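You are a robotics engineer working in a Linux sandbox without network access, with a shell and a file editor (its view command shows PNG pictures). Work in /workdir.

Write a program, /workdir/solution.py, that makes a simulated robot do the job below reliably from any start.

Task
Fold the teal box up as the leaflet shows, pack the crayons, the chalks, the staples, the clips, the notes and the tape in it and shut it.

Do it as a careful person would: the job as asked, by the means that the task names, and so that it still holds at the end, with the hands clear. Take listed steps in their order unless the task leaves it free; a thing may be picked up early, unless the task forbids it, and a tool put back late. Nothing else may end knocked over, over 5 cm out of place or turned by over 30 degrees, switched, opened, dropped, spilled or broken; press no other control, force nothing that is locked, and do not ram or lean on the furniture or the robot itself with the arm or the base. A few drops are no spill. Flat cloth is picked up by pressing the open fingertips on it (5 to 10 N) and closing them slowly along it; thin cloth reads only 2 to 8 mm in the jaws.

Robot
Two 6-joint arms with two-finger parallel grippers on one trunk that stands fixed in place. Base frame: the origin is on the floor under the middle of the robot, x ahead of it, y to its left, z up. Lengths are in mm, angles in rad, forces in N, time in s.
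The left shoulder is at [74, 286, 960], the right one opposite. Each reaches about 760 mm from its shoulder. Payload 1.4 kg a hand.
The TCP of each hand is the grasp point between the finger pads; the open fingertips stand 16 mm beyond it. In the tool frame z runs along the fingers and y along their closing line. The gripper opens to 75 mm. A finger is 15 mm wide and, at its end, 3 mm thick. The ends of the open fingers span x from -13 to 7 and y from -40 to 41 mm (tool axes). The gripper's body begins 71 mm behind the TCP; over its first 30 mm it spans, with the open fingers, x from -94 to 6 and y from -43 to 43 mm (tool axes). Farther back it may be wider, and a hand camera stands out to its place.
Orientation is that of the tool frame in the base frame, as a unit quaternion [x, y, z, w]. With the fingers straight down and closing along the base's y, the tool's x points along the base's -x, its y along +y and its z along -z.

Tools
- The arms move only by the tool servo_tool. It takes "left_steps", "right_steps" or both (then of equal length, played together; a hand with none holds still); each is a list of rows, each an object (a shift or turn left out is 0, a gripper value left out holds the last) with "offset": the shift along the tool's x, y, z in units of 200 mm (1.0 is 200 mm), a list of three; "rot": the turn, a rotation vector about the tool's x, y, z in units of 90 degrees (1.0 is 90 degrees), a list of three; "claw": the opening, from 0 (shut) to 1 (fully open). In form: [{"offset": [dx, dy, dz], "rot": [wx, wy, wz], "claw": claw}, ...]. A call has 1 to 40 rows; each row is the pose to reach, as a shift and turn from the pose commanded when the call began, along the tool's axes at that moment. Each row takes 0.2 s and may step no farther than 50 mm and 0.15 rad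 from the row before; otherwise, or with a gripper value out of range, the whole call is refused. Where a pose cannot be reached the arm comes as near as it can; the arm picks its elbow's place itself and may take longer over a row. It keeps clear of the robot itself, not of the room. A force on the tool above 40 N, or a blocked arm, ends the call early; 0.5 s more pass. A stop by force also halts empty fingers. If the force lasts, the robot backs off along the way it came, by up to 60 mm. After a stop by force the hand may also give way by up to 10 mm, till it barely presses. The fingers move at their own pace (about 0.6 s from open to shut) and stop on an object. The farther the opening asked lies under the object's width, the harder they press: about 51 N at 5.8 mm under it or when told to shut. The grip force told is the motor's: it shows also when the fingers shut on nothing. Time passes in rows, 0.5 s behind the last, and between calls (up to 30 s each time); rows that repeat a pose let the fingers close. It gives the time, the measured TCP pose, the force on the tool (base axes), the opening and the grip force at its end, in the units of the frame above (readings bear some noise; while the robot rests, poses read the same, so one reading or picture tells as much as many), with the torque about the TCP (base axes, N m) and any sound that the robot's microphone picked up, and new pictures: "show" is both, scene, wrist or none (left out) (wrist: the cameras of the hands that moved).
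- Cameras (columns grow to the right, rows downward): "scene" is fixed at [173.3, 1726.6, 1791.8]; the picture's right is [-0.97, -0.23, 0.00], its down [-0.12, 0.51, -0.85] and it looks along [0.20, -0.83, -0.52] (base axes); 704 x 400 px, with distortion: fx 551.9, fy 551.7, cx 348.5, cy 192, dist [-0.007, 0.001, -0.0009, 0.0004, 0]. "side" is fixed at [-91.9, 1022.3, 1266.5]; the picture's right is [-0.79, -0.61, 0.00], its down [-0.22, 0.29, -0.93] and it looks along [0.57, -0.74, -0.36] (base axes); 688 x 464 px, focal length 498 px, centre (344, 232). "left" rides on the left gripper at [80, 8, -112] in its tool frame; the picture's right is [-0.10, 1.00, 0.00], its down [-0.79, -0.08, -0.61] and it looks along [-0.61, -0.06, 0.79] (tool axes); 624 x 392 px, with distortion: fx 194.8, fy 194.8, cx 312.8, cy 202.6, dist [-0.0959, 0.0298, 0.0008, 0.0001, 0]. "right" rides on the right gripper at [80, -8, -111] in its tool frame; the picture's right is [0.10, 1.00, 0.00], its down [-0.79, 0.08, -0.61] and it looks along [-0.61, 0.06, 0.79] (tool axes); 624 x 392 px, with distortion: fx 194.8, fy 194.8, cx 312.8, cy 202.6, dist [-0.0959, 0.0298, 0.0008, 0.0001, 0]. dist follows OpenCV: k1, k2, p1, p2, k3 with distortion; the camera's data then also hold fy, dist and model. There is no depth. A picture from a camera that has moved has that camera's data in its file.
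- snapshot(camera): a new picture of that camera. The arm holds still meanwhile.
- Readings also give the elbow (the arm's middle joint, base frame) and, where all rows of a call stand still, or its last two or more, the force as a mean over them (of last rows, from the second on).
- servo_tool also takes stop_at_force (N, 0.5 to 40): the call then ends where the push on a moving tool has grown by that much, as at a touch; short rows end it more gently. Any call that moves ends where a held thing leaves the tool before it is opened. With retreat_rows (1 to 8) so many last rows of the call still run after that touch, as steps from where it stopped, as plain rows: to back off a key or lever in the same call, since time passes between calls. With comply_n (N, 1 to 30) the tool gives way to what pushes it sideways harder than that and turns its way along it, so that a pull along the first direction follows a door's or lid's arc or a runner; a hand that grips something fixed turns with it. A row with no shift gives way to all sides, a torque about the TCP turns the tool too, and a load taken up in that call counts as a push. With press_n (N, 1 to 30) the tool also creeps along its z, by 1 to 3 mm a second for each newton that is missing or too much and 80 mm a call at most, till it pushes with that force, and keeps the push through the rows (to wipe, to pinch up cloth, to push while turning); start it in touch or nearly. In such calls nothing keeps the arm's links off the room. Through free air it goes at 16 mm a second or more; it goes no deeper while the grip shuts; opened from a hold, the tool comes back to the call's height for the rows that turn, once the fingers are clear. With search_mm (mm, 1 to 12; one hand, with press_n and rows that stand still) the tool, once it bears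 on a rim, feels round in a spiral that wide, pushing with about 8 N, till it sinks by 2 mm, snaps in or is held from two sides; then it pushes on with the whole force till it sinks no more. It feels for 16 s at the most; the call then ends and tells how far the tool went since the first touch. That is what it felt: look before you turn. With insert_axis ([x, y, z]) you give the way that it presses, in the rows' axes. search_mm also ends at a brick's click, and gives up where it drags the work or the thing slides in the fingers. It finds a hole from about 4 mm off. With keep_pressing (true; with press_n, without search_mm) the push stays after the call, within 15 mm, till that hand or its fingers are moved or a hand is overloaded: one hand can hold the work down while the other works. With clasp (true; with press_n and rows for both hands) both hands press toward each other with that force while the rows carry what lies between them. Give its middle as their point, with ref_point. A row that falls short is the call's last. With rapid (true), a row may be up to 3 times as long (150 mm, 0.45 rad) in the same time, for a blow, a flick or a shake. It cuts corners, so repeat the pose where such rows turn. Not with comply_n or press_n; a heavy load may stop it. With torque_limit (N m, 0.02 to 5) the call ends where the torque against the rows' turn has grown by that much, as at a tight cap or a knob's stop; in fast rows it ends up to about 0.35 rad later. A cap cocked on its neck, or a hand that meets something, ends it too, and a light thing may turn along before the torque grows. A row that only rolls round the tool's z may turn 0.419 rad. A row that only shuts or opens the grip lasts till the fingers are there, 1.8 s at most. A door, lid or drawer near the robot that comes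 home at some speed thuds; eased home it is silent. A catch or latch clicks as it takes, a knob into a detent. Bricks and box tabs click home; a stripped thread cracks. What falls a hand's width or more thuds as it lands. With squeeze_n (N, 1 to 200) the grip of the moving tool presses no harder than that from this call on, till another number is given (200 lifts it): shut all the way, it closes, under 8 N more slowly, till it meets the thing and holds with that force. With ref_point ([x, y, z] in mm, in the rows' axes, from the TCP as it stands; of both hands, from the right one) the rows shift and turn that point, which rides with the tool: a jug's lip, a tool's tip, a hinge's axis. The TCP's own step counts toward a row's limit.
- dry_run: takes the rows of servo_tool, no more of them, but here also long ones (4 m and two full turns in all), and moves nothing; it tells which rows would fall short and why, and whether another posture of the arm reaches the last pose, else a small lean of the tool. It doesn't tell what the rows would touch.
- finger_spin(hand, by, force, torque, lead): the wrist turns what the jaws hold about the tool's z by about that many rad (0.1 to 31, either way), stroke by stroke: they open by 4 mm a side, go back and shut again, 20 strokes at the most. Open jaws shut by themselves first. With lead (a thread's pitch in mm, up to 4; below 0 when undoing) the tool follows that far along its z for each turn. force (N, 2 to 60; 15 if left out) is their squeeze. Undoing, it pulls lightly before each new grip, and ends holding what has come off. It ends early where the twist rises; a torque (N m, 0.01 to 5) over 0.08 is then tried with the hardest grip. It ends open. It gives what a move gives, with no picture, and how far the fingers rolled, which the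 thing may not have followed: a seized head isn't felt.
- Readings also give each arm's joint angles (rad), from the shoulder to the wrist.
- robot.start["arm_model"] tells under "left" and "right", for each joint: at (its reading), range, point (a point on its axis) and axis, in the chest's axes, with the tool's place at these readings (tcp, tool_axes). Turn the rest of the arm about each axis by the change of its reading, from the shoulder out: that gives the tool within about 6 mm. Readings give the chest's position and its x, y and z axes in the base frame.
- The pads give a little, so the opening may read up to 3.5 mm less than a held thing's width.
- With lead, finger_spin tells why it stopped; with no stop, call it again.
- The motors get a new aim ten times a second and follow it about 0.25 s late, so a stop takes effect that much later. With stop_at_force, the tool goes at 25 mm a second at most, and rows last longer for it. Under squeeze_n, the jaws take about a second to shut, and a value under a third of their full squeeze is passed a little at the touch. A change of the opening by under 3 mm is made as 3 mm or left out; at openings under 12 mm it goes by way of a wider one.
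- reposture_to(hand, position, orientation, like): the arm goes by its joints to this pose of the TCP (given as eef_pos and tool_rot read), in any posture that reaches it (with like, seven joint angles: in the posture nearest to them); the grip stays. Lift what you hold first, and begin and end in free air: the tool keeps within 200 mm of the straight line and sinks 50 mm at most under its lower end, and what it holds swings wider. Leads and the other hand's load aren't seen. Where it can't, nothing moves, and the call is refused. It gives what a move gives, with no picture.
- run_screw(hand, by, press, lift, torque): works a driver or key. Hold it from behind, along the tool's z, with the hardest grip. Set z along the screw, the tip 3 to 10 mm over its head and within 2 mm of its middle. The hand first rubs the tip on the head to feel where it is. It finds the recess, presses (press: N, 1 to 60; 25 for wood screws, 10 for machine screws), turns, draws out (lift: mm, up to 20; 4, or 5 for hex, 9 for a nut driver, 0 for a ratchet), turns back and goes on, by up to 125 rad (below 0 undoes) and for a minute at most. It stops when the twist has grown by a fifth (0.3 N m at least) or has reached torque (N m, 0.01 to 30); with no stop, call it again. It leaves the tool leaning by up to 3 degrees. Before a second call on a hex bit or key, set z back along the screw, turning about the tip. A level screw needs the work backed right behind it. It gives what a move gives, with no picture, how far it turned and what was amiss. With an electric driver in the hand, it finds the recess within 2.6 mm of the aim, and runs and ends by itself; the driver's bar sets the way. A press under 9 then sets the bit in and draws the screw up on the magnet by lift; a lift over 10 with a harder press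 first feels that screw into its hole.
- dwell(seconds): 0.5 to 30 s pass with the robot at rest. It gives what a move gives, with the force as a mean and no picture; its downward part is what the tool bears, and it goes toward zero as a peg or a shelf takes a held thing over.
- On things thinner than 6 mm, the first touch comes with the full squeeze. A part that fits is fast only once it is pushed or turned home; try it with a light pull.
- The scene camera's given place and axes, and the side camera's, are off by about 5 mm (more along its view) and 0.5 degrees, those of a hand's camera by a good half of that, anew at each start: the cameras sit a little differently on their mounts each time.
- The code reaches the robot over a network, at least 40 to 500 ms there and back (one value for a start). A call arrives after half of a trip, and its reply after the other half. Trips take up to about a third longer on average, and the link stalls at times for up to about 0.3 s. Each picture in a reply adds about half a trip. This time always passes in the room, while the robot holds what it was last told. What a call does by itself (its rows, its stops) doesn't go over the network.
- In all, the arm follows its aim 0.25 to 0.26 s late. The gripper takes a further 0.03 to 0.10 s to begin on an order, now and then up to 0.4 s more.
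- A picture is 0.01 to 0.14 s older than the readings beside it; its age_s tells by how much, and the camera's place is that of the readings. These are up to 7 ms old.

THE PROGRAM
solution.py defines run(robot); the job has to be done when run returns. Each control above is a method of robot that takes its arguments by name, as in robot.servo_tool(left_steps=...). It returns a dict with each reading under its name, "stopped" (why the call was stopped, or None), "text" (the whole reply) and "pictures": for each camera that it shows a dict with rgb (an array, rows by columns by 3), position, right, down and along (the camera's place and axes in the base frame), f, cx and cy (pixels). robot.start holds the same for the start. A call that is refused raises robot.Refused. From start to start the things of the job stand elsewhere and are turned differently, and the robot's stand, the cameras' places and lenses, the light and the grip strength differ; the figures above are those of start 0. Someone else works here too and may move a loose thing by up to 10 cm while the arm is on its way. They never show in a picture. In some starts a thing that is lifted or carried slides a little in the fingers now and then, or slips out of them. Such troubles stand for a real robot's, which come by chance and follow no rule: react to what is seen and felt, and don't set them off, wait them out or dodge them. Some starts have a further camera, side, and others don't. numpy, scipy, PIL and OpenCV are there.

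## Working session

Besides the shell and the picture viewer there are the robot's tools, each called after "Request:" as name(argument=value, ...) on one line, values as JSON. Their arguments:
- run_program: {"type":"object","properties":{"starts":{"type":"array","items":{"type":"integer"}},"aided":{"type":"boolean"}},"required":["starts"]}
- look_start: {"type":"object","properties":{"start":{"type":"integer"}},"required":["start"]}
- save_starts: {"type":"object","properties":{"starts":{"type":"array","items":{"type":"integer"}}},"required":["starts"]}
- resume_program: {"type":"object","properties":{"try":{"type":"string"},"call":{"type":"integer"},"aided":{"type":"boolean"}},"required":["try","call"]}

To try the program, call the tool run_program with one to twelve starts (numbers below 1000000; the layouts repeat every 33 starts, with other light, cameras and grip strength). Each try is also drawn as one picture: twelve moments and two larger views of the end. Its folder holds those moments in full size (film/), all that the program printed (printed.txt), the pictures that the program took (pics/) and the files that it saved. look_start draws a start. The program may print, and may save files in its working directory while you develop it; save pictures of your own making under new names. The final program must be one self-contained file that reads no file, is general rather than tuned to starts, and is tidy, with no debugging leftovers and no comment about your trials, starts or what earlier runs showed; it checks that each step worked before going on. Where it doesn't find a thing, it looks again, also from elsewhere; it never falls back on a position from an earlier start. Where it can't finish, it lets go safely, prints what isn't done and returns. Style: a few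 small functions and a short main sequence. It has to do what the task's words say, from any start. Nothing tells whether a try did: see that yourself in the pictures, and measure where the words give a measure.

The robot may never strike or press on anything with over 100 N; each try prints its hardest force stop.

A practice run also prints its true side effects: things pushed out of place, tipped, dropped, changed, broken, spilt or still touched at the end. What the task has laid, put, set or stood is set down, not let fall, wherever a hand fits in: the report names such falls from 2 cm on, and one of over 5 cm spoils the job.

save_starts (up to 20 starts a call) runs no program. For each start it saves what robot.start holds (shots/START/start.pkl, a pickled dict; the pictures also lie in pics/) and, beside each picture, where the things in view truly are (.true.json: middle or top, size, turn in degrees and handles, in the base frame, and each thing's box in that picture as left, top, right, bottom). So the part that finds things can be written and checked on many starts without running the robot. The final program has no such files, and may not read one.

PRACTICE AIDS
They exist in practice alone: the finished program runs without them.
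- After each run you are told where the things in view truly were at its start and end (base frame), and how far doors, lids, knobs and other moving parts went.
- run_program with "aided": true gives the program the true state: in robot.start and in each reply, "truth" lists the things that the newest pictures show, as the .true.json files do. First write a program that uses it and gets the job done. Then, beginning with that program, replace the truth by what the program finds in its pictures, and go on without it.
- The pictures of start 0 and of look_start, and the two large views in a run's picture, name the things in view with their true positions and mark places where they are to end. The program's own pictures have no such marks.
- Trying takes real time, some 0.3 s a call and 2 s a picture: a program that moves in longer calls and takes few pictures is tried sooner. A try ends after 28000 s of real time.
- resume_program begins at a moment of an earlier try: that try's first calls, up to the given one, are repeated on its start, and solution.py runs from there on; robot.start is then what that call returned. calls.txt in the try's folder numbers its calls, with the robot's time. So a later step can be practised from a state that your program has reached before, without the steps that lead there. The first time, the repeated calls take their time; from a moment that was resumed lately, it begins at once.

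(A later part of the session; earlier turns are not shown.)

View /workdir/v/a.png

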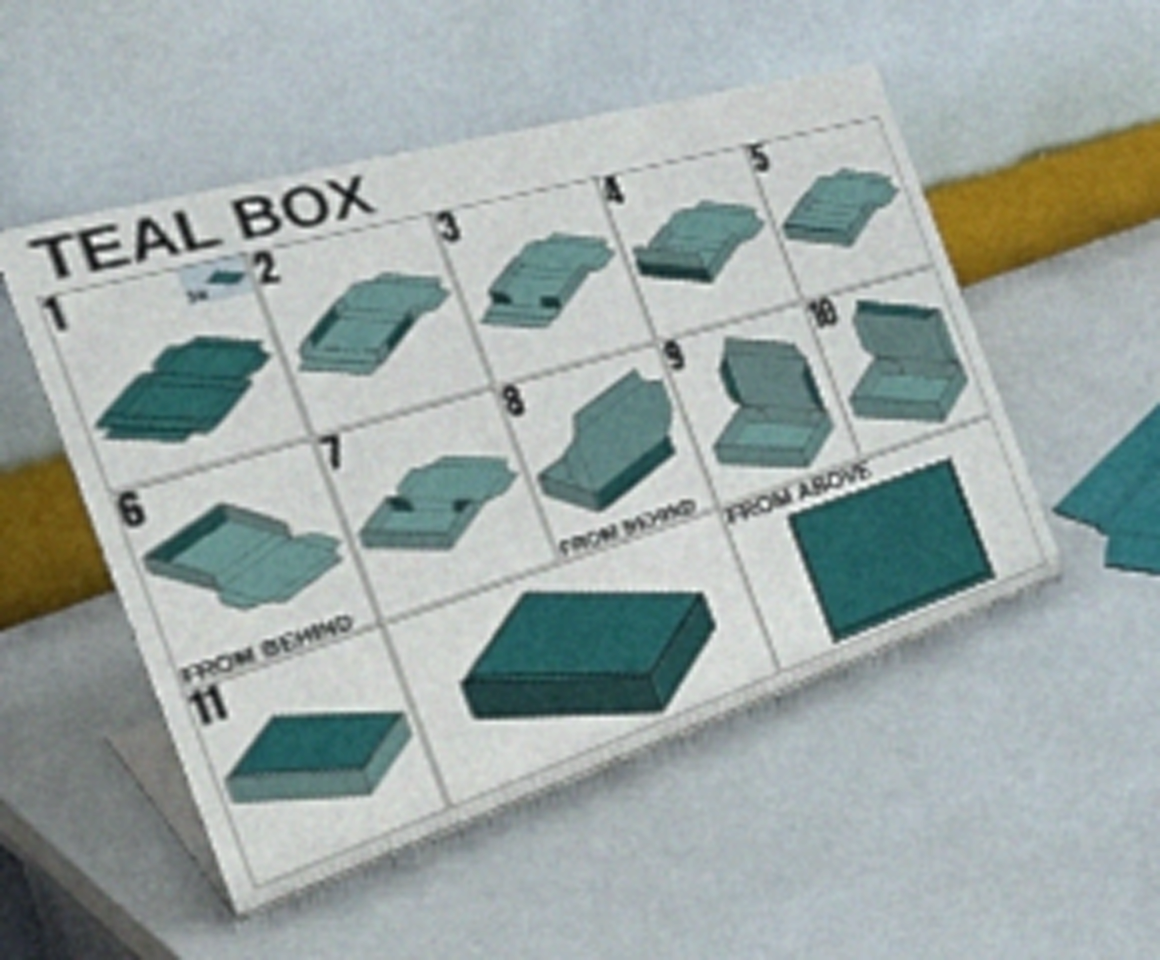

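View /workdir/v/b.png

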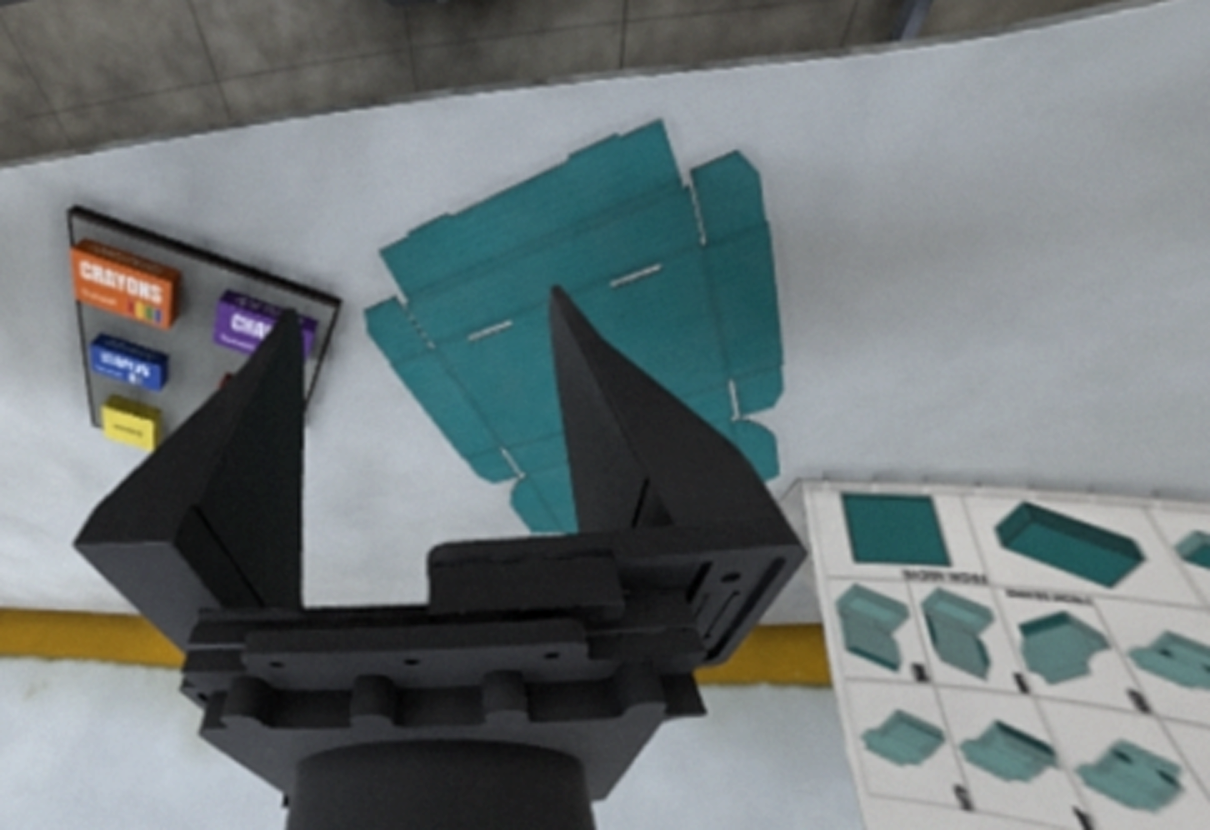

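```bash
cd /workdir; python3 - <<'E'
import json,pickle,numpy as np
for s in range(40):
    T={}
    for c in ['scene','side','left','right']:
        try:
            for t in json.load(open(f'shots/{s}/pics/000_{c}.true.json'))['things']: T[t['name']]=t
        except FileNotFoundError: pass
    d=pickle.load(open(f'shots/{s}/start.pkl','rb'))
    b=T['teal box'];o=T.get('order board',{})
    print(s,len(d['pictures']),b['centre'],b['size'],b['yaw'],T['teal box inside']['size'],o.get('centre'),o.get('yaw'),o.get('size'), d['chest position'], len(T))
names=set()
for s in range(40):
    T={}
    for c in ['scene','side','left','right']:
        try:
            for t in json.load(open(f'shots/{s}/pics/000_{c}.true.json'))['things']: T[t['name']]=t
        except FileNotFoundError: pass
    names|=set(T)
    print(s,[(n[:2],T[n]['centre'][:2],T[n]['size'],T[n]['yaw']) for n in ['crayons','chalks','staples','clips','notes','tape'] if n in T])
print(names)
E
```

```text
0 4 [463.0, 122.0, 741.0] [213.0, 148.0, 3.0] -69.0 [186.0, 111.0] [442.0, -224.0, 746.0] 61.0 [210.0, 260.0, 12.0] [0.1, -0.1, 960.1] 16
1 4 [431.0, 255.0, 741.0] [213.0, 148.0, 3.0] -61.0 [186.0, 111.0] None None None [0.0, -0.0, 959.9] 16
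2 4 [356.0, 116.0, 741.0] [213.0, 148.0, 3.0] -103.0 [186.0, 111.0] None None None [-0.0, 0.1, 959.9] 16
3 4 [465.0, 228.0, 741.0] [213.0, 148.0, 3.0] -100.0 [186.0, 111.0] None None None [0.0, 0.0, 960.1] 16
4 4 [342.0, 160.0, 741.0] [213.0, 148.0, 3.0] 15.0 [186.0, 111.0] None None None [-0.0, 0.1, 960.0] 16
5 4 [465.0, 220.0, 741.0] [213.0, 148.0, 3.0] -82.0 [186.0, 111.0] None None None [-0.1, -0.1, 959.8] 16
6 4 [456.0, 164.0, 741.0] [213.0, 148.0, 3.0] -90.0 [186.0, 111.0] [405.0, -147.0, 746.0] -75.0 [210.0, 260.0, 12.0] [-0.1, -0.0, 960.0] 16
7 4 [316.0, 218.0, 741.0] [213.0, 148.0, 3.0] -113.0 [186.0, 111.0] None None None [-0.1, 0.0, 960.1] 16
8 4 [283.0, 97.0, 741.0] [213.0, 148.0, 3.0] -91.0 [186.0, 111.0] [439.0, -211.0, 746.0] 90.0 [210.0, 260.0, 12.0] [0.1, 0.1, 959.9] 16
9 4 [516.0, 316.0, 741.0] [213.0, 148.0, 3.0] 43.0 [186.0, 111.0] None None None [-0.0, 0.2, 960.0] 16
10 4 [440.0, 230.0, 741.0] [213.0, 148.0, 3.0] -111.0 [186.0, 111.0] [435.0, -212.0, 746.0] 159.0 [210.0, 260.0, 12.0] [0.2, 0.1, 960.1] 16
11 4 [421.0, 146.0, 741.0] [213.0, 148.0, 3.0] -106.0 [186.0, 111.0] None None None [0.1, 0.2, 960.0] 16
12 4 [486.0, 277.0, 741.0] [213.0, 148.0, 3.0] -84.0 [186.0, 111.0] None None None [-0.3, 0.0, 960.1] 16
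13 4 [368.0, 258.0, 741.0] [213.0, 148.0, 3.0] -109.0 [186.0, 111.0] None None None [0.2, -0.1, 960.1] 16
14 4 [318.0, 139.0, 741.0] [213.0, 148.0, 3.0] 28.0 [186.0, 111.0] [342.0, -231.0, 746.0] 177.0 [210.0, 260.0, 12.0] [-0.0, -0.1, 960.1] 16
15 4 [409.0, 184.0, 741.0] [213.0, 148.0, 3.0] -99.0 [186.0, 111.0] None None None [0.1, 0.2, 960.0] 16
16 4 [395.0, 244.0, 741.0] [213.0, 148.0, 3.0] -108.0 [186.0, 111.0] [395.0, -151.0, 746.0] 164.0 [210.0, 260.0, 12.0] [-0.3, -0.2, 960.1] 16
17 4 [360.0, 129.0, 741.0] [213.0, 148.0, 3.0] -118.0 [186.0, 111.0] None None None [-0.2, 0.1, 960.0] 16
18 4 [387.0, 235.0, 741.0] [213.0, 148.0, 3.0] -115.0 [186.0, 111.0] None None None [-0.1, -0.0, 960.0] 16
19 4 [449.0, 201.0, 741.0] [213.0, 148.0, 3.0] -109.0 [186.0, 111.0] [367.0, -154.0, 746.0] -4.0 [210.0, 260.0, 12.0] [-0.0, -0.0, 960.0] 16
20 4 [439.0, 63.0, 741.0] [213.0, 148.0, 3.0] -103.0 [186.0, 111.0] [480.0, -283.0, 746.0] 70.0 [210.0, 260.0, 12.0] [-0.1, 0.1, 960.0] 16
21 4 [435.0, 138.0, 741.0] [213.0, 148.0, 3.0] -99.0 [186.0, 111.0] None None None [-0.1, 0.1, 960.0] 16
22 4 [448.0, 127.0, 741.0] [213.0, 148.0, 3.0] -117.0 [186.0, 111.0] [485.0, -246.0, 746.0] 109.0 [210.0, 260.0, 12.0] [-0.0, -0.1, 960.0] 16
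23 4 [334.0, 74.0, 741.0] [213.0, 148.0, 3.0] -91.0 [186.0, 111.0] None None None [-0.1, -0.0, 959.9] 16
24 4 [441.0, 152.0, 741.0] [213.0, 148.0, 3.0] -78.0 [186.0, 111.0] None None None [-0.1, 0.1, 960.0] 16
25 4 [437.0, 262.0, 741.0] [213.0, 148.0, 3.0] -108.0 [186.0, 111.0] None None None [0.1, -0.0, 960.1] 16
26 4 [360.0, 302.0, 741.0] [213.0, 148.0, 3.0] -96.0 [186.0, 111.0] None None None [0.2, 0.0, 960.0] 16
27 4 [323.0, 250.0, 741.0] [213.0, 148.0, 3.0] -85.0 [186.0, 111.0] [429.0, -165.0, 746.0] -62.0 [210.0, 260.0, 12.0] [-0.0, 0.1, 960.0] 16
28 4 [476.0, 335.0, 741.0] [213.0, 148.0, 3.0] -9.0 [186.0, 111.0] None None None [-0.1, -0.1, 960.1] 16
29 4 [499.0, 203.0, 741.0] [213.0, 148.0, 3.0] 33.0 [186.0, 111.0] [551.0, -265.0, 746.0] -11.0 [210.0, 260.0, 12.0] [-0.1, -0.0, 960.1] 16
30 4 [443.0, 255.0, 741.0] [213.0, 148.0, 3.0] -104.0 [186.0, 111.0] None None None [0.2, 0.1, 960.0] 16
31 4 [376.0, -5.0, 741.0] [213.0, 148.0, 3.0] -69.0 [186.0, 111.0] None None None [-0.2, 0.0, 959.9] 16
32 4 [366.0, 225.0, 741.0] [213.0, 148.0, 3.0] -96.0 [186.0, 111.0] None None None [-0.2, -0.1, 959.9] 16
33 4 [463.0, 122.0, 741.0] [213.0, 148.0, 3.0] -69.0 [186.0, 111.0] [442.0, -224.0, 746.0] 61.0 [210.0, 260.0, 12.0] [0.0, -0.0, 960.0] 16
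34 4 [431.0, 255.0, 741.0] [213.0, 148.0, 3.0] -61.0 [186.0, 111.0] [501.0, -34.0, 746.0] 99.0 [210.0, 260.0, 12.0] [-0.0, -0.1, 960.1] 16
35 4 [356.0, 116.0, 741.0] [213.0, 148.0, 3.0] -103.0 [186.0, 111.0] None None None [-0.1, -0.2, 960.0] 16
36 4 [466.0, 228.0, 741.0] [213.0, 148.0, 3.0] -100.0 [186.0, 111.0] None None None [-0.3, -0.0, 959.8] 16
37 4 [342.0, 160.0, 741.0] [213.0, 148.0, 3.0] 15.0 [186.0, 111.0] [401.0, -174.0, 746.0] -133.0 [210.0, 260.0, 12.0] [0.0, 0.0, 959.9] 16
38 4 [465.0, 220.0, 741.0] [213.0, 148.0, 3.0] -82.0 [186.0, 111.0] None None None [0.0, -0.1, 959.9] 16
39 4 [456.0, 164.0, 741.0] [213.0, 148.0, 3.0] -90.0 [186.0, 111.0] [405.0, -147.0, 746.0] -75.0 [210.0, 260.0, 12.0] [-0.2, -0.0, 960.1] 16
0 [('cr', [338.0, -229.0], [75.0, 48.0, 18.0], 61.0), ('ch', [392.0, -133.0], [75.0, 44.0, 18.0], 61.0), ('st', [415.0, -272.0], [62.0, 34.0, 17.0], 61.0), ('cl', [469.0, -176.0], [56.0, 38.0, 18.0], 61.0), ('no', [491.0, -315.0], [50.0, 50.0, 18.0], 61.0), ('ta', [546.0, -219.0], [44.0, 42.0, 18.0], 61.0)]
1 [('cr', [422.0, -102.0], [75.0, 48.0, 18.0], 99.0), ('ch', [406.0, 7.0], [75.0, 44.0, 18.0], 99.0), ('st', [509.0, -88.0], [62.0, 34.0, 17.0], 99.0), ('cl', [493.0, 20.0], [56.0, 38.0, 18.0], 99.0), ('no', [596.0, -75.0], [50.0, 50.0, 18.0], 99.0), ('ta', [580.0, 34.0], [44.0, 42.0, 18.0], 99.0)]
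2 [('cr', [449.0, -141.0], [75.0, 48.0, 18.0], 9.0), ('ch', [558.0, -123.0], [75.0, 44.0, 18.0], 9.0), ('st', [464.0, -228.0], [62.0, 34.0, 17.0], 9.0), ('cl', [572.0, -210.0], [56.0, 38.0, 18.0], 9.0), ('no', [478.0, -315.0], [50.0, 50.0, 18.0], 10.0), ('ta', [587.0, -297.0], [44.0, 42.0, 18.0], 10.0)]
3 [('cr', [652.0, -267.0], [75.0, 48.0, 18.0], -166.0), ('ch', [546.0, -294.0], [75.0, 44.0, 18.0], -166.0), ('st', [631.0, -182.0], [62.0, 34.0, 17.0], -166.0), ('cl', [524.0, -209.0], [56.0, 38.0, 18.0], -166.0), ('no', [609.0, -96.0], [50.0, 50.0, 18.0], -166.0), ('ta', [502.0, -124.0], [44.0, 42.0, 18.0], -166.0)]
4 [('cr', [503.0, -194.0], [75.0, 48.0, 18.0], -133.0), ('ch', [428.0, -274.0], [75.0, 44.0, 18.0], -133.0), ('st', [439.0, -134.0], [62.0, 34.0, 17.0], -133.0), ('cl', [364.0, -214.0], [56.0, 38.0, 18.0], -133.0), ('no', [375.0, -74.0], [50.0, 50.0, 18.0], -133.0), ('ta', [300.0, -154.0], [44.0, 42.0, 18.0], -133.0)]
5 [('cr', [524.0, -234.0], [75.0, 48.0, 18.0], 150.0), ('ch', [429.0, -179.0], [75.0, 44.0, 18.0], 150.0), ('st', [569.0, -158.0], [62.0, 34.0, 17.0], 150.0), ('cl', [474.0, -103.0], [56.0, 38.0, 18.0], 150.0), ('no', [613.0, -83.0], [50.0, 50.0, 18.0], 150.0), ('ta', [518.0, -27.0], [44.0, 42.0, 18.0], 150.0)]
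6 [('cr', [475.0, -71.0], [75.0, 48.0, 18.0], -75.0), ('ch', [504.0, -177.0], [75.0, 44.0, 18.0], -75.0), ('st', [390.0, -94.0], [62.0, 34.0, 17.0], -75.0), ('cl', [419.0, -200.0], [56.0, 38.0, 18.0], -75.0), ('no', [305.0, -117.0], [50.0, 50.0, 18.0], -75.0), ('ta', [334.0, -223.0], [44.0, 42.0, 18.0], -75.0)]
7 [('cr', [362.0, -30.0], [75.0, 48.0, 18.0], -19.0), ('ch', [466.0, -65.0], [75.0, 44.0, 18.0], -19.0), ('st', [334.0, -113.0], [62.0, 34.0, 17.0], -19.0), ('cl', [438.0, -149.0], [56.0, 38.0, 18.0], -19.0), ('no', [306.0, -197.0], [50.0, 50.0, 18.0], -19.0), ('ta', [410.0, -232.0], [44.0, 42.0, 18.0], -19.0)]
8 [('cr', [351.0, -266.0], [75.0, 48.0, 18.0], 90.0), ('ch', [351.0, -156.0], [75.0, 44.0, 18.0], 90.0), ('st', [439.0, -266.0], [62.0, 34.0, 17.0], 90.0), ('cl', [439.0, -156.0], [56.0, 38.0, 18.0], 90.0), ('no', [527.0, -265.0], [50.0, 50.0, 18.0], 90.0), ('ta', [527.0, -155.0], [44.0, 42.0, 18.0], 90.0)]
9 [('cr', [716.0, -165.0], [75.0, 48.0, 18.0], -170.0), ('ch', [607.0, -184.0], [75.0, 44.0, 18.0], -170.0), ('st', [701.0, -79.0], [62.0, 34.0, 17.0], -170.0), ('cl', [592.0, -97.0], [56.0, 38.0, 18.0], -170.0), ('no', [686.0, 8.0], [50.0, 50.0, 18.0], -170.0), ('ta', [577.0, -11.0], [44.0, 42.0, 18.0], -170.0)]
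10 [('cr', [454.0, -314.0], [75.0, 48.0, 18.0], 159.0), ('ch', [352.0, -274.0], [75.0, 44.0, 18.0], 159.0), ('st', [486.0, -232.0], [62.0, 34.0, 17.0], 159.0), ('cl', [383.0, -192.0], [56.0, 38.0, 18.0], 159.0), ('no', [518.0, -150.0], [50.0, 50.0, 18.0], 159.0), ('ta', [415.0, -110.0], [44.0, 42.0, 18.0], 159.0)]
11 [('cr', [587.0, -310.0], [75.0, 48.0, 18.0], -179.0), ('ch', [477.0, -311.0], [75.0, 44.0, 18.0], -179.0), ('st', [586.0, -222.0], [62.0, 34.0, 17.0], -179.0), ('cl', [476.0, -223.0], [56.0, 38.0, 18.0], -179.0), ('no', [585.0, -134.0], [50.0, 50.0, 18.0], -179.0), ('ta', [475.0, -135.0], [44.0, 42.0, 18.0], -179.0)]
12 [('cr', [380.0, -12.0], [75.0, 48.0, 18.0], -2.0), ('ch', [490.0, -17.0], [75.0, 44.0, 18.0], -2.0), ('st', [376.0, -100.0], [62.0, 34.0, 17.0], -2.0), ('cl', [486.0, -104.0], [56.0, 38.0, 18.0], -2.0), ('no', [372.0, -188.0], [50.0, 50.0, 18.0], -2.0), ('ta', [482.0, -192.0], [44.0, 42.0, 18.0], -2.0)]
13 [('cr', [513.0, -56.0], [75.0, 48.0, 18.0], -89.0), ('ch', [514.0, -166.0], [75.0, 44.0, 18.0], -89.0), ('st', [425.0, -57.0], [62.0, 34.0, 17.0], -89.0), ('cl', [426.0, -167.0], [56.0, 38.0, 18.0], -89.0), ('no', [337.0, -58.0], [50.0, 50.0, 18.0], -89.0), ('ta', [338.0, -168.0], [44.0, 42.0, 18.0], -89.0)]
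14 [('cr', [392.0, -322.0], [75.0, 48.0, 18.0], 177.0), ('ch', [282.0, -316.0], [75.0, 44.0, 18.0], 177.0), ('st', [397.0, -234.0], [62.0, 34.0, 17.0], 177.0), ('cl', [287.0, -228.0], [56.0, 38.0, 18.0], 177.0), ('no', [402.0, -146.0], [50.0, 50.0, 18.0], 177.0), ('ta', [292.0, -140.0], [44.0, 42.0, 18.0], 177.0)]
15 [('cr', [448.0, -168.0], [75.0, 48.0, 18.0], 40.0), ('ch', [532.0, -97.0], [75.0, 44.0, 18.0], 40.0), ('st', [504.0, -235.0], [62.0, 34.0, 17.0], 40.0), ('cl', [589.0, -165.0], [56.0, 38.0, 18.0], 40.0), ('no', [561.0, -303.0], [50.0, 50.0, 18.0], 40.0), ('ta', [645.0, -232.0], [44.0, 42.0, 18.0], 40.0)]
16 [('cr', [424.0, -251.0], [75.0, 48.0, 18.0], 164.0), ('ch', [318.0, -221.0], [75.0, 44.0, 18.0], 164.0), ('st', [448.0, -167.0], [62.0, 34.0, 17.0], 164.0), ('cl', [342.0, -136.0], [56.0, 38.0, 18.0], 164.0), ('no', [472.0, -82.0], [50.0, 50.0, 18.0], 164.0), ('ta', [367.0, -52.0], [44.0, 42.0, 18.0], 164.0)]
17 [('cr', [571.0, -156.0], [75.0, 48.0, 18.0], -84.0), ('ch', [583.0, -265.0], [75.0, 44.0, 18.0], -84.0), ('st', [483.0, -166.0], [62.0, 34.0, 17.0], -84.0), ('cl', [495.0, -275.0], [56.0, 38.0, 18.0], -84.0), ('no', [396.0, -175.0], [50.0, 50.0, 18.0], -84.0), ('ta', [408.0, -284.0], [44.0, 42.0, 18.0], -84.0)]
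18 [('cr', [671.0, -187.0], [75.0, 48.0, 18.0], -139.0), ('ch', [588.0, -260.0], [75.0, 44.0, 18.0], -139.0), ('st', [613.0, -121.0], [62.0, 34.0, 17.0], -139.0), ('cl', [530.0, -193.0], [56.0, 38.0, 18.0], -139.0), ('no', [555.0, -55.0], [50.0, 50.0, 18.0], -139.0), ('ta', [472.0, -127.0], [44.0, 42.0, 18.0], -139.0)]
19 [('cr', [319.0, -63.0], [75.0, 48.0, 18.0], -4.0), ('ch', [429.0, -71.0], [75.0, 44.0, 18.0], -4.0), ('st', [313.0, -150.0], [62.0, 34.0, 17.0], -4.0), ('cl', [422.0, -159.0], [56.0, 38.0, 18.0], -4.0), ('no', [306.0, -238.0], [50.0, 50.0, 18.0], -4.0), ('ta', [416.0, -246.0], [44.0, 42.0, 18.0], -4.0)]
20 [('cr', [378.0, -304.0], [75.0, 48.0, 18.0], 70.0), ('ch', [416.0, -201.0], [75.0, 44.0, 18.0], 70.0), ('st', [461.0, -334.0], [62.0, 34.0, 17.0], 70.0), ('cl', [499.0, -231.0], [56.0, 38.0, 18.0], 70.0), ('no', [543.0, -365.0], [50.0, 50.0, 18.0], 70.0), ('ta', [581.0, -262.0], [44.0, 42.0, 18.0], 70.0)]
21 [('cr', [475.0, -75.0], [75.0, 48.0, 18.0], -4.0), ('ch', [585.0, -82.0], [75.0, 44.0, 18.0], -4.0), ('st', [469.0, -162.0], [62.0, 34.0, 17.0], -4.0), ('cl', [579.0, -170.0], [56.0, 38.0, 18.0], -4.0), ('no', [463.0, -250.0], [50.0, 50.0, 18.0], -4.0), ('ta', [573.0, -257.0], [44.0, 42.0, 18.0], -4.0)]
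22 [('cr', [419.0, -326.0], [75.0, 48.0, 18.0], 109.0), ('ch', [384.0, -222.0], [75.0, 44.0, 18.0], 109.0), ('st', [503.0, -298.0], [62.0, 34.0, 17.0], 109.0), ('cl', [467.0, -194.0], [56.0, 38.0, 18.0], 109.0), ('no', [586.0, -269.0], [50.0, 50.0, 18.0], 109.0), ('ta', [550.0, -165.0], [44.0, 42.0, 18.0], 109.0)]
23 [('cr', [527.0, -373.0], [75.0, 48.0, 18.0], 170.0), ('ch', [419.0, -354.0], [75.0, 44.0, 18.0], 170.0), ('st', [542.0, -286.0], [62.0, 34.0, 17.0], 170.0), ('cl', [434.0, -267.0], [56.0, 38.0, 18.0], 170.0), ('no', [558.0, -200.0], [50.0, 50.0, 18.0], 170.0), ('ta', [449.0, -181.0], [44.0, 42.0, 18.0], 170.0)]
24 [('cr', [561.0, -46.0], [75.0, 48.0, 18.0], -15.0), ('ch', [667.0, -74.0], [75.0, 44.0, 18.0], -15.0), ('st', [538.0, -131.0], [62.0, 34.0, 17.0], -15.0), ('cl', [644.0, -159.0], [56.0, 38.0, 18.0], -15.0), ('no', [516.0, -216.0], [50.0, 50.0, 18.0], -15.0), ('ta', [622.0, -244.0], [44.0, 42.0, 18.0], -15.0)]
25 [('cr', [568.0, -79.0], [75.0, 48.0, 18.0], -23.0), ('ch', [669.0, -122.0], [75.0, 44.0, 18.0], -23.0), ('st', [533.0, -160.0], [62.0, 34.0, 17.0], -23.0), ('cl', [634.0, -203.0], [56.0, 38.0, 18.0], -23.0), ('no', [498.0, -241.0], [50.0, 50.0, 18.0], -23.0), ('ta', [600.0, -284.0], [44.0, 42.0, 18.0], -23.0)]
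26 [('cr', [345.0, 12.0], [75.0, 48.0, 18.0], -7.0), ('ch', [454.0, -2.0], [75.0, 44.0, 18.0], -7.0), ('st', [334.0, -76.0], [62.0, 34.0, 17.0], -7.0), ('cl', [443.0, -89.0], [56.0, 38.0, 18.0], -7.0), ('no', [323.0, -163.0], [50.0, 50.0, 18.0], -7.0), ('ta', [432.0, -177.0], [44.0, 42.0, 18.0], -7.0)]
27 [('cr', [481.0, -75.0], [75.0, 48.0, 18.0], -62.0), ('ch', [533.0, -172.0], [75.0, 44.0, 18.0], -62.0), ('st', [403.0, -116.0], [62.0, 34.0, 17.0], -62.0), ('cl', [455.0, -213.0], [56.0, 38.0, 18.0], -62.0), ('no', [326.0, -157.0], [50.0, 50.0, 18.0], -62.0), ('ta', [377.0, -254.0], [44.0, 42.0, 18.0], -62.0)]
28 [('cr', [600.0, -72.0], [75.0, 48.0, 18.0], -36.0), ('ch', [689.0, -137.0], [75.0, 44.0, 18.0], -36.0), ('st', [548.0, -143.0], [62.0, 34.0, 17.0], -36.0), ('cl', [637.0, -208.0], [56.0, 38.0, 18.0], -36.0), ('no', [497.0, -215.0], [50.0, 50.0, 18.0], -36.0), ('ta', [585.0, -279.0], [44.0, 42.0, 18.0], -36.0)]
29 [('cr', [514.0, -168.0], [75.0, 48.0, 18.0], -11.0), ('ch', [622.0, -189.0], [75.0, 44.0, 18.0], -11.0), ('st', [497.0, -254.0], [62.0, 34.0, 17.0], -11.0), ('cl', [605.0, -275.0], [56.0, 38.0, 18.0], -11.0), ('no', [480.0, -341.0], [50.0, 50.0, 18.0], -11.0), ('ta', [588.0, -361.0], [44.0, 42.0, 18.0], -11.0)]
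30 [('cr', [723.0, -59.0], [75.0, 48.0, 18.0], -105.0), ('ch', [694.0, -165.0], [75.0, 44.0, 18.0], -105.0), ('st', [638.0, -36.0], [62.0, 34.0, 17.0], -105.0), ('cl', [609.0, -142.0], [56.0, 38.0, 18.0], -105.0), ('no', [553.0, -13.0], [50.0, 50.0, 18.0], -105.0), ('ta', [524.0, -119.0], [44.0, 42.0, 18.0], -105.0)]
31 [('cr', [582.0, -364.0], [75.0, 48.0, 18.0], -153.0), ('ch', [484.0, -414.0], [75.0, 44.0, 18.0], -153.0), ('st', [543.0, -286.0], [62.0, 34.0, 17.0], -153.0), ('cl', [444.0, -335.0], [56.0, 38.0, 18.0], -153.0), ('no', [503.0, -207.0], [50.0, 50.0, 18.0], -153.0), ('ta', [405.0, -256.0], [44.0, 42.0, 18.0], -153.0)]
32 [('cr', [532.0, -212.0], [75.0, 48.0, 18.0], 173.0), ('ch', [423.0, -198.0], [75.0, 44.0, 18.0], 173.0), ('st', [543.0, -125.0], [62.0, 34.0, 17.0], 173.0), ('cl', [434.0, -111.0], [56.0, 38.0, 18.0], 173.0), ('no', [554.0, -38.0], [50.0, 50.0, 18.0], 173.0), ('ta', [445.0, -24.0], [44.0, 42.0, 18.0], 173.0)]
33 [('cr', [338.0, -229.0], [75.0, 48.0, 18.0], 61.0), ('ch', [392.0, -133.0], [75.0, 44.0, 18.0], 61.0), ('st', [415.0, -272.0], [62.0, 34.0, 17.0], 61.0), ('cl', [469.0, -176.0], [56.0, 38.0, 18.0], 61.0), ('no', [491.0, -315.0], [50.0, 50.0, 18.0], 61.0), ('ta', [546.0, -219.0], [44.0, 42.0, 18.0], 61.0)]
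34 [('cr', [422.0, -102.0], [75.0, 48.0, 18.0], 99.0), ('ch', [406.0, 7.0], [75.0, 44.0, 18.0], 99.0), ('st', [509.0, -88.0], [62.0, 34.0, 17.0], 99.0), ('cl', [493.0, 20.0], [56.0, 38.0, 18.0], 99.0), ('no', [596.0, -75.0], [50.0, 50.0, 18.0], 99.0), ('ta', [580.0, 34.0], [44.0, 42.0, 18.0], 99.0)]
35 [('cr', [449.0, -141.0], [75.0, 48.0, 18.0], 9.0), ('ch', [558.0, -123.0], [75.0, 44.0, 18.0], 9.0), ('st', [464.0, -228.0], [62.0, 34.0, 17.0], 9.0), ('cl', [572.0, -210.0], [56.0, 38.0, 18.0], 9.0), ('no', [478.0, -315.0], [50.0, 50.0, 18.0], 10.0), ('ta', [587.0, -297.0], [44.0, 42.0, 18.0], 10.0)]
36 [('cr', [652.0, -267.0], [75.0, 48.0, 18.0], -166.0), ('ch', [546.0, -294.0], [75.0, 44.0, 18.0], -166.0), ('st', [631.0, -182.0], [62.0, 34.0, 17.0], -166.0), ('cl', [524.0, -209.0], [56.0, 38.0, 18.0], -166.0), ('no', [609.0, -97.0], [50.0, 50.0, 18.0], -166.0), ('ta', [502.0, -124.0], [44.0, 42.0, 18.0], -166.0)]
37 [('cr', [503.0, -194.0], [75.0, 48.0, 18.0], -133.0), ('ch', [428.0, -274.0], [75.0, 44.0, 18.0], -133.0), ('st', [439.0, -134.0], [62.0, 34.0, 17.0], -133.0), ('cl', [364.0, -214.0], [56.0, 38.0, 18.0], -133.0), ('no', [375.0, -74.0], [50.0, 50.0, 18.0], -133.0), ('ta', [300.0, -154.0], [44.0, 42.0, 18.0], -133.0)]
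38 [('cr', [524.0, -234.0], [75.0, 48.0, 18.0], 150.0), ('ch', [429.0, -179.0], [75.0, 44.0, 18.0], 150.0), ('st', [569.0, -158.0], [62.0, 34.0, 17.0], 150.0), ('cl', [474.0, -103.0], [56.0, 38.0, 18.0], 150.0), ('no', [613.0, -83.0], [50.0, 50.0, 18.0], 150.0), ('ta', [518.0, -27.0], [44.0, 42.0, 18.0], 150.0)]
39 [('cr', [475.0, -71.0], [75.0, 48.0, 18.0], -75.0), ('ch', [504.0, -177.0], [75.0, 44.0, 18.0], -75.0), ('st', [390.0, -94.0], [62.0, 34.0, 17.0], -75.0), ('cl', [419.0, -200.0], [56.0, 38.0, 18.0], -75.0), ('no', [305.0, -117.0], [50.0, 50.0, 18.0], -75.0), ('ta', [334.0, -223.0], [44.0, 42.0, 18.0], -75.0)]
{'teal box right back ear', 'teal box left side', 'teal box inner wall', 'crayons', 'tape', 'staples', 'chalks', 'teal box front wall', 'teal box left lid wing', 'teal box back wall', 'notes', 'yellow t-shirt', 'teal box left back ear', 'order board', 'teal box inside', 'teal box right side', 'teal box', 'clips', 'teal box left front ear', 'teal box right lid wing', 'teal box lid', 'teal box right front ear', 'teal box wall top'}
```

```bash
cd /workdir; python3 - <<'E'
import cv2,numpy as np
for k,c in enumerate(['scene','left']):
    ims=[]
    for s in range(12):
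        im=cv2.imread(f'shots/{s}/pics/000_{c}.png'); im=cv2.resize(im,(624,392))
        cv2.putText(im,str(s),(5,25),0,0.8,(0,255,255),2); ims.append(im)
    cv2.imwrite(f'v/m{k}.png',np.vstack([np.hstack(ims[i:i+3]) for i in range(0,12,3)]))
E
```

```text
(no output)
```

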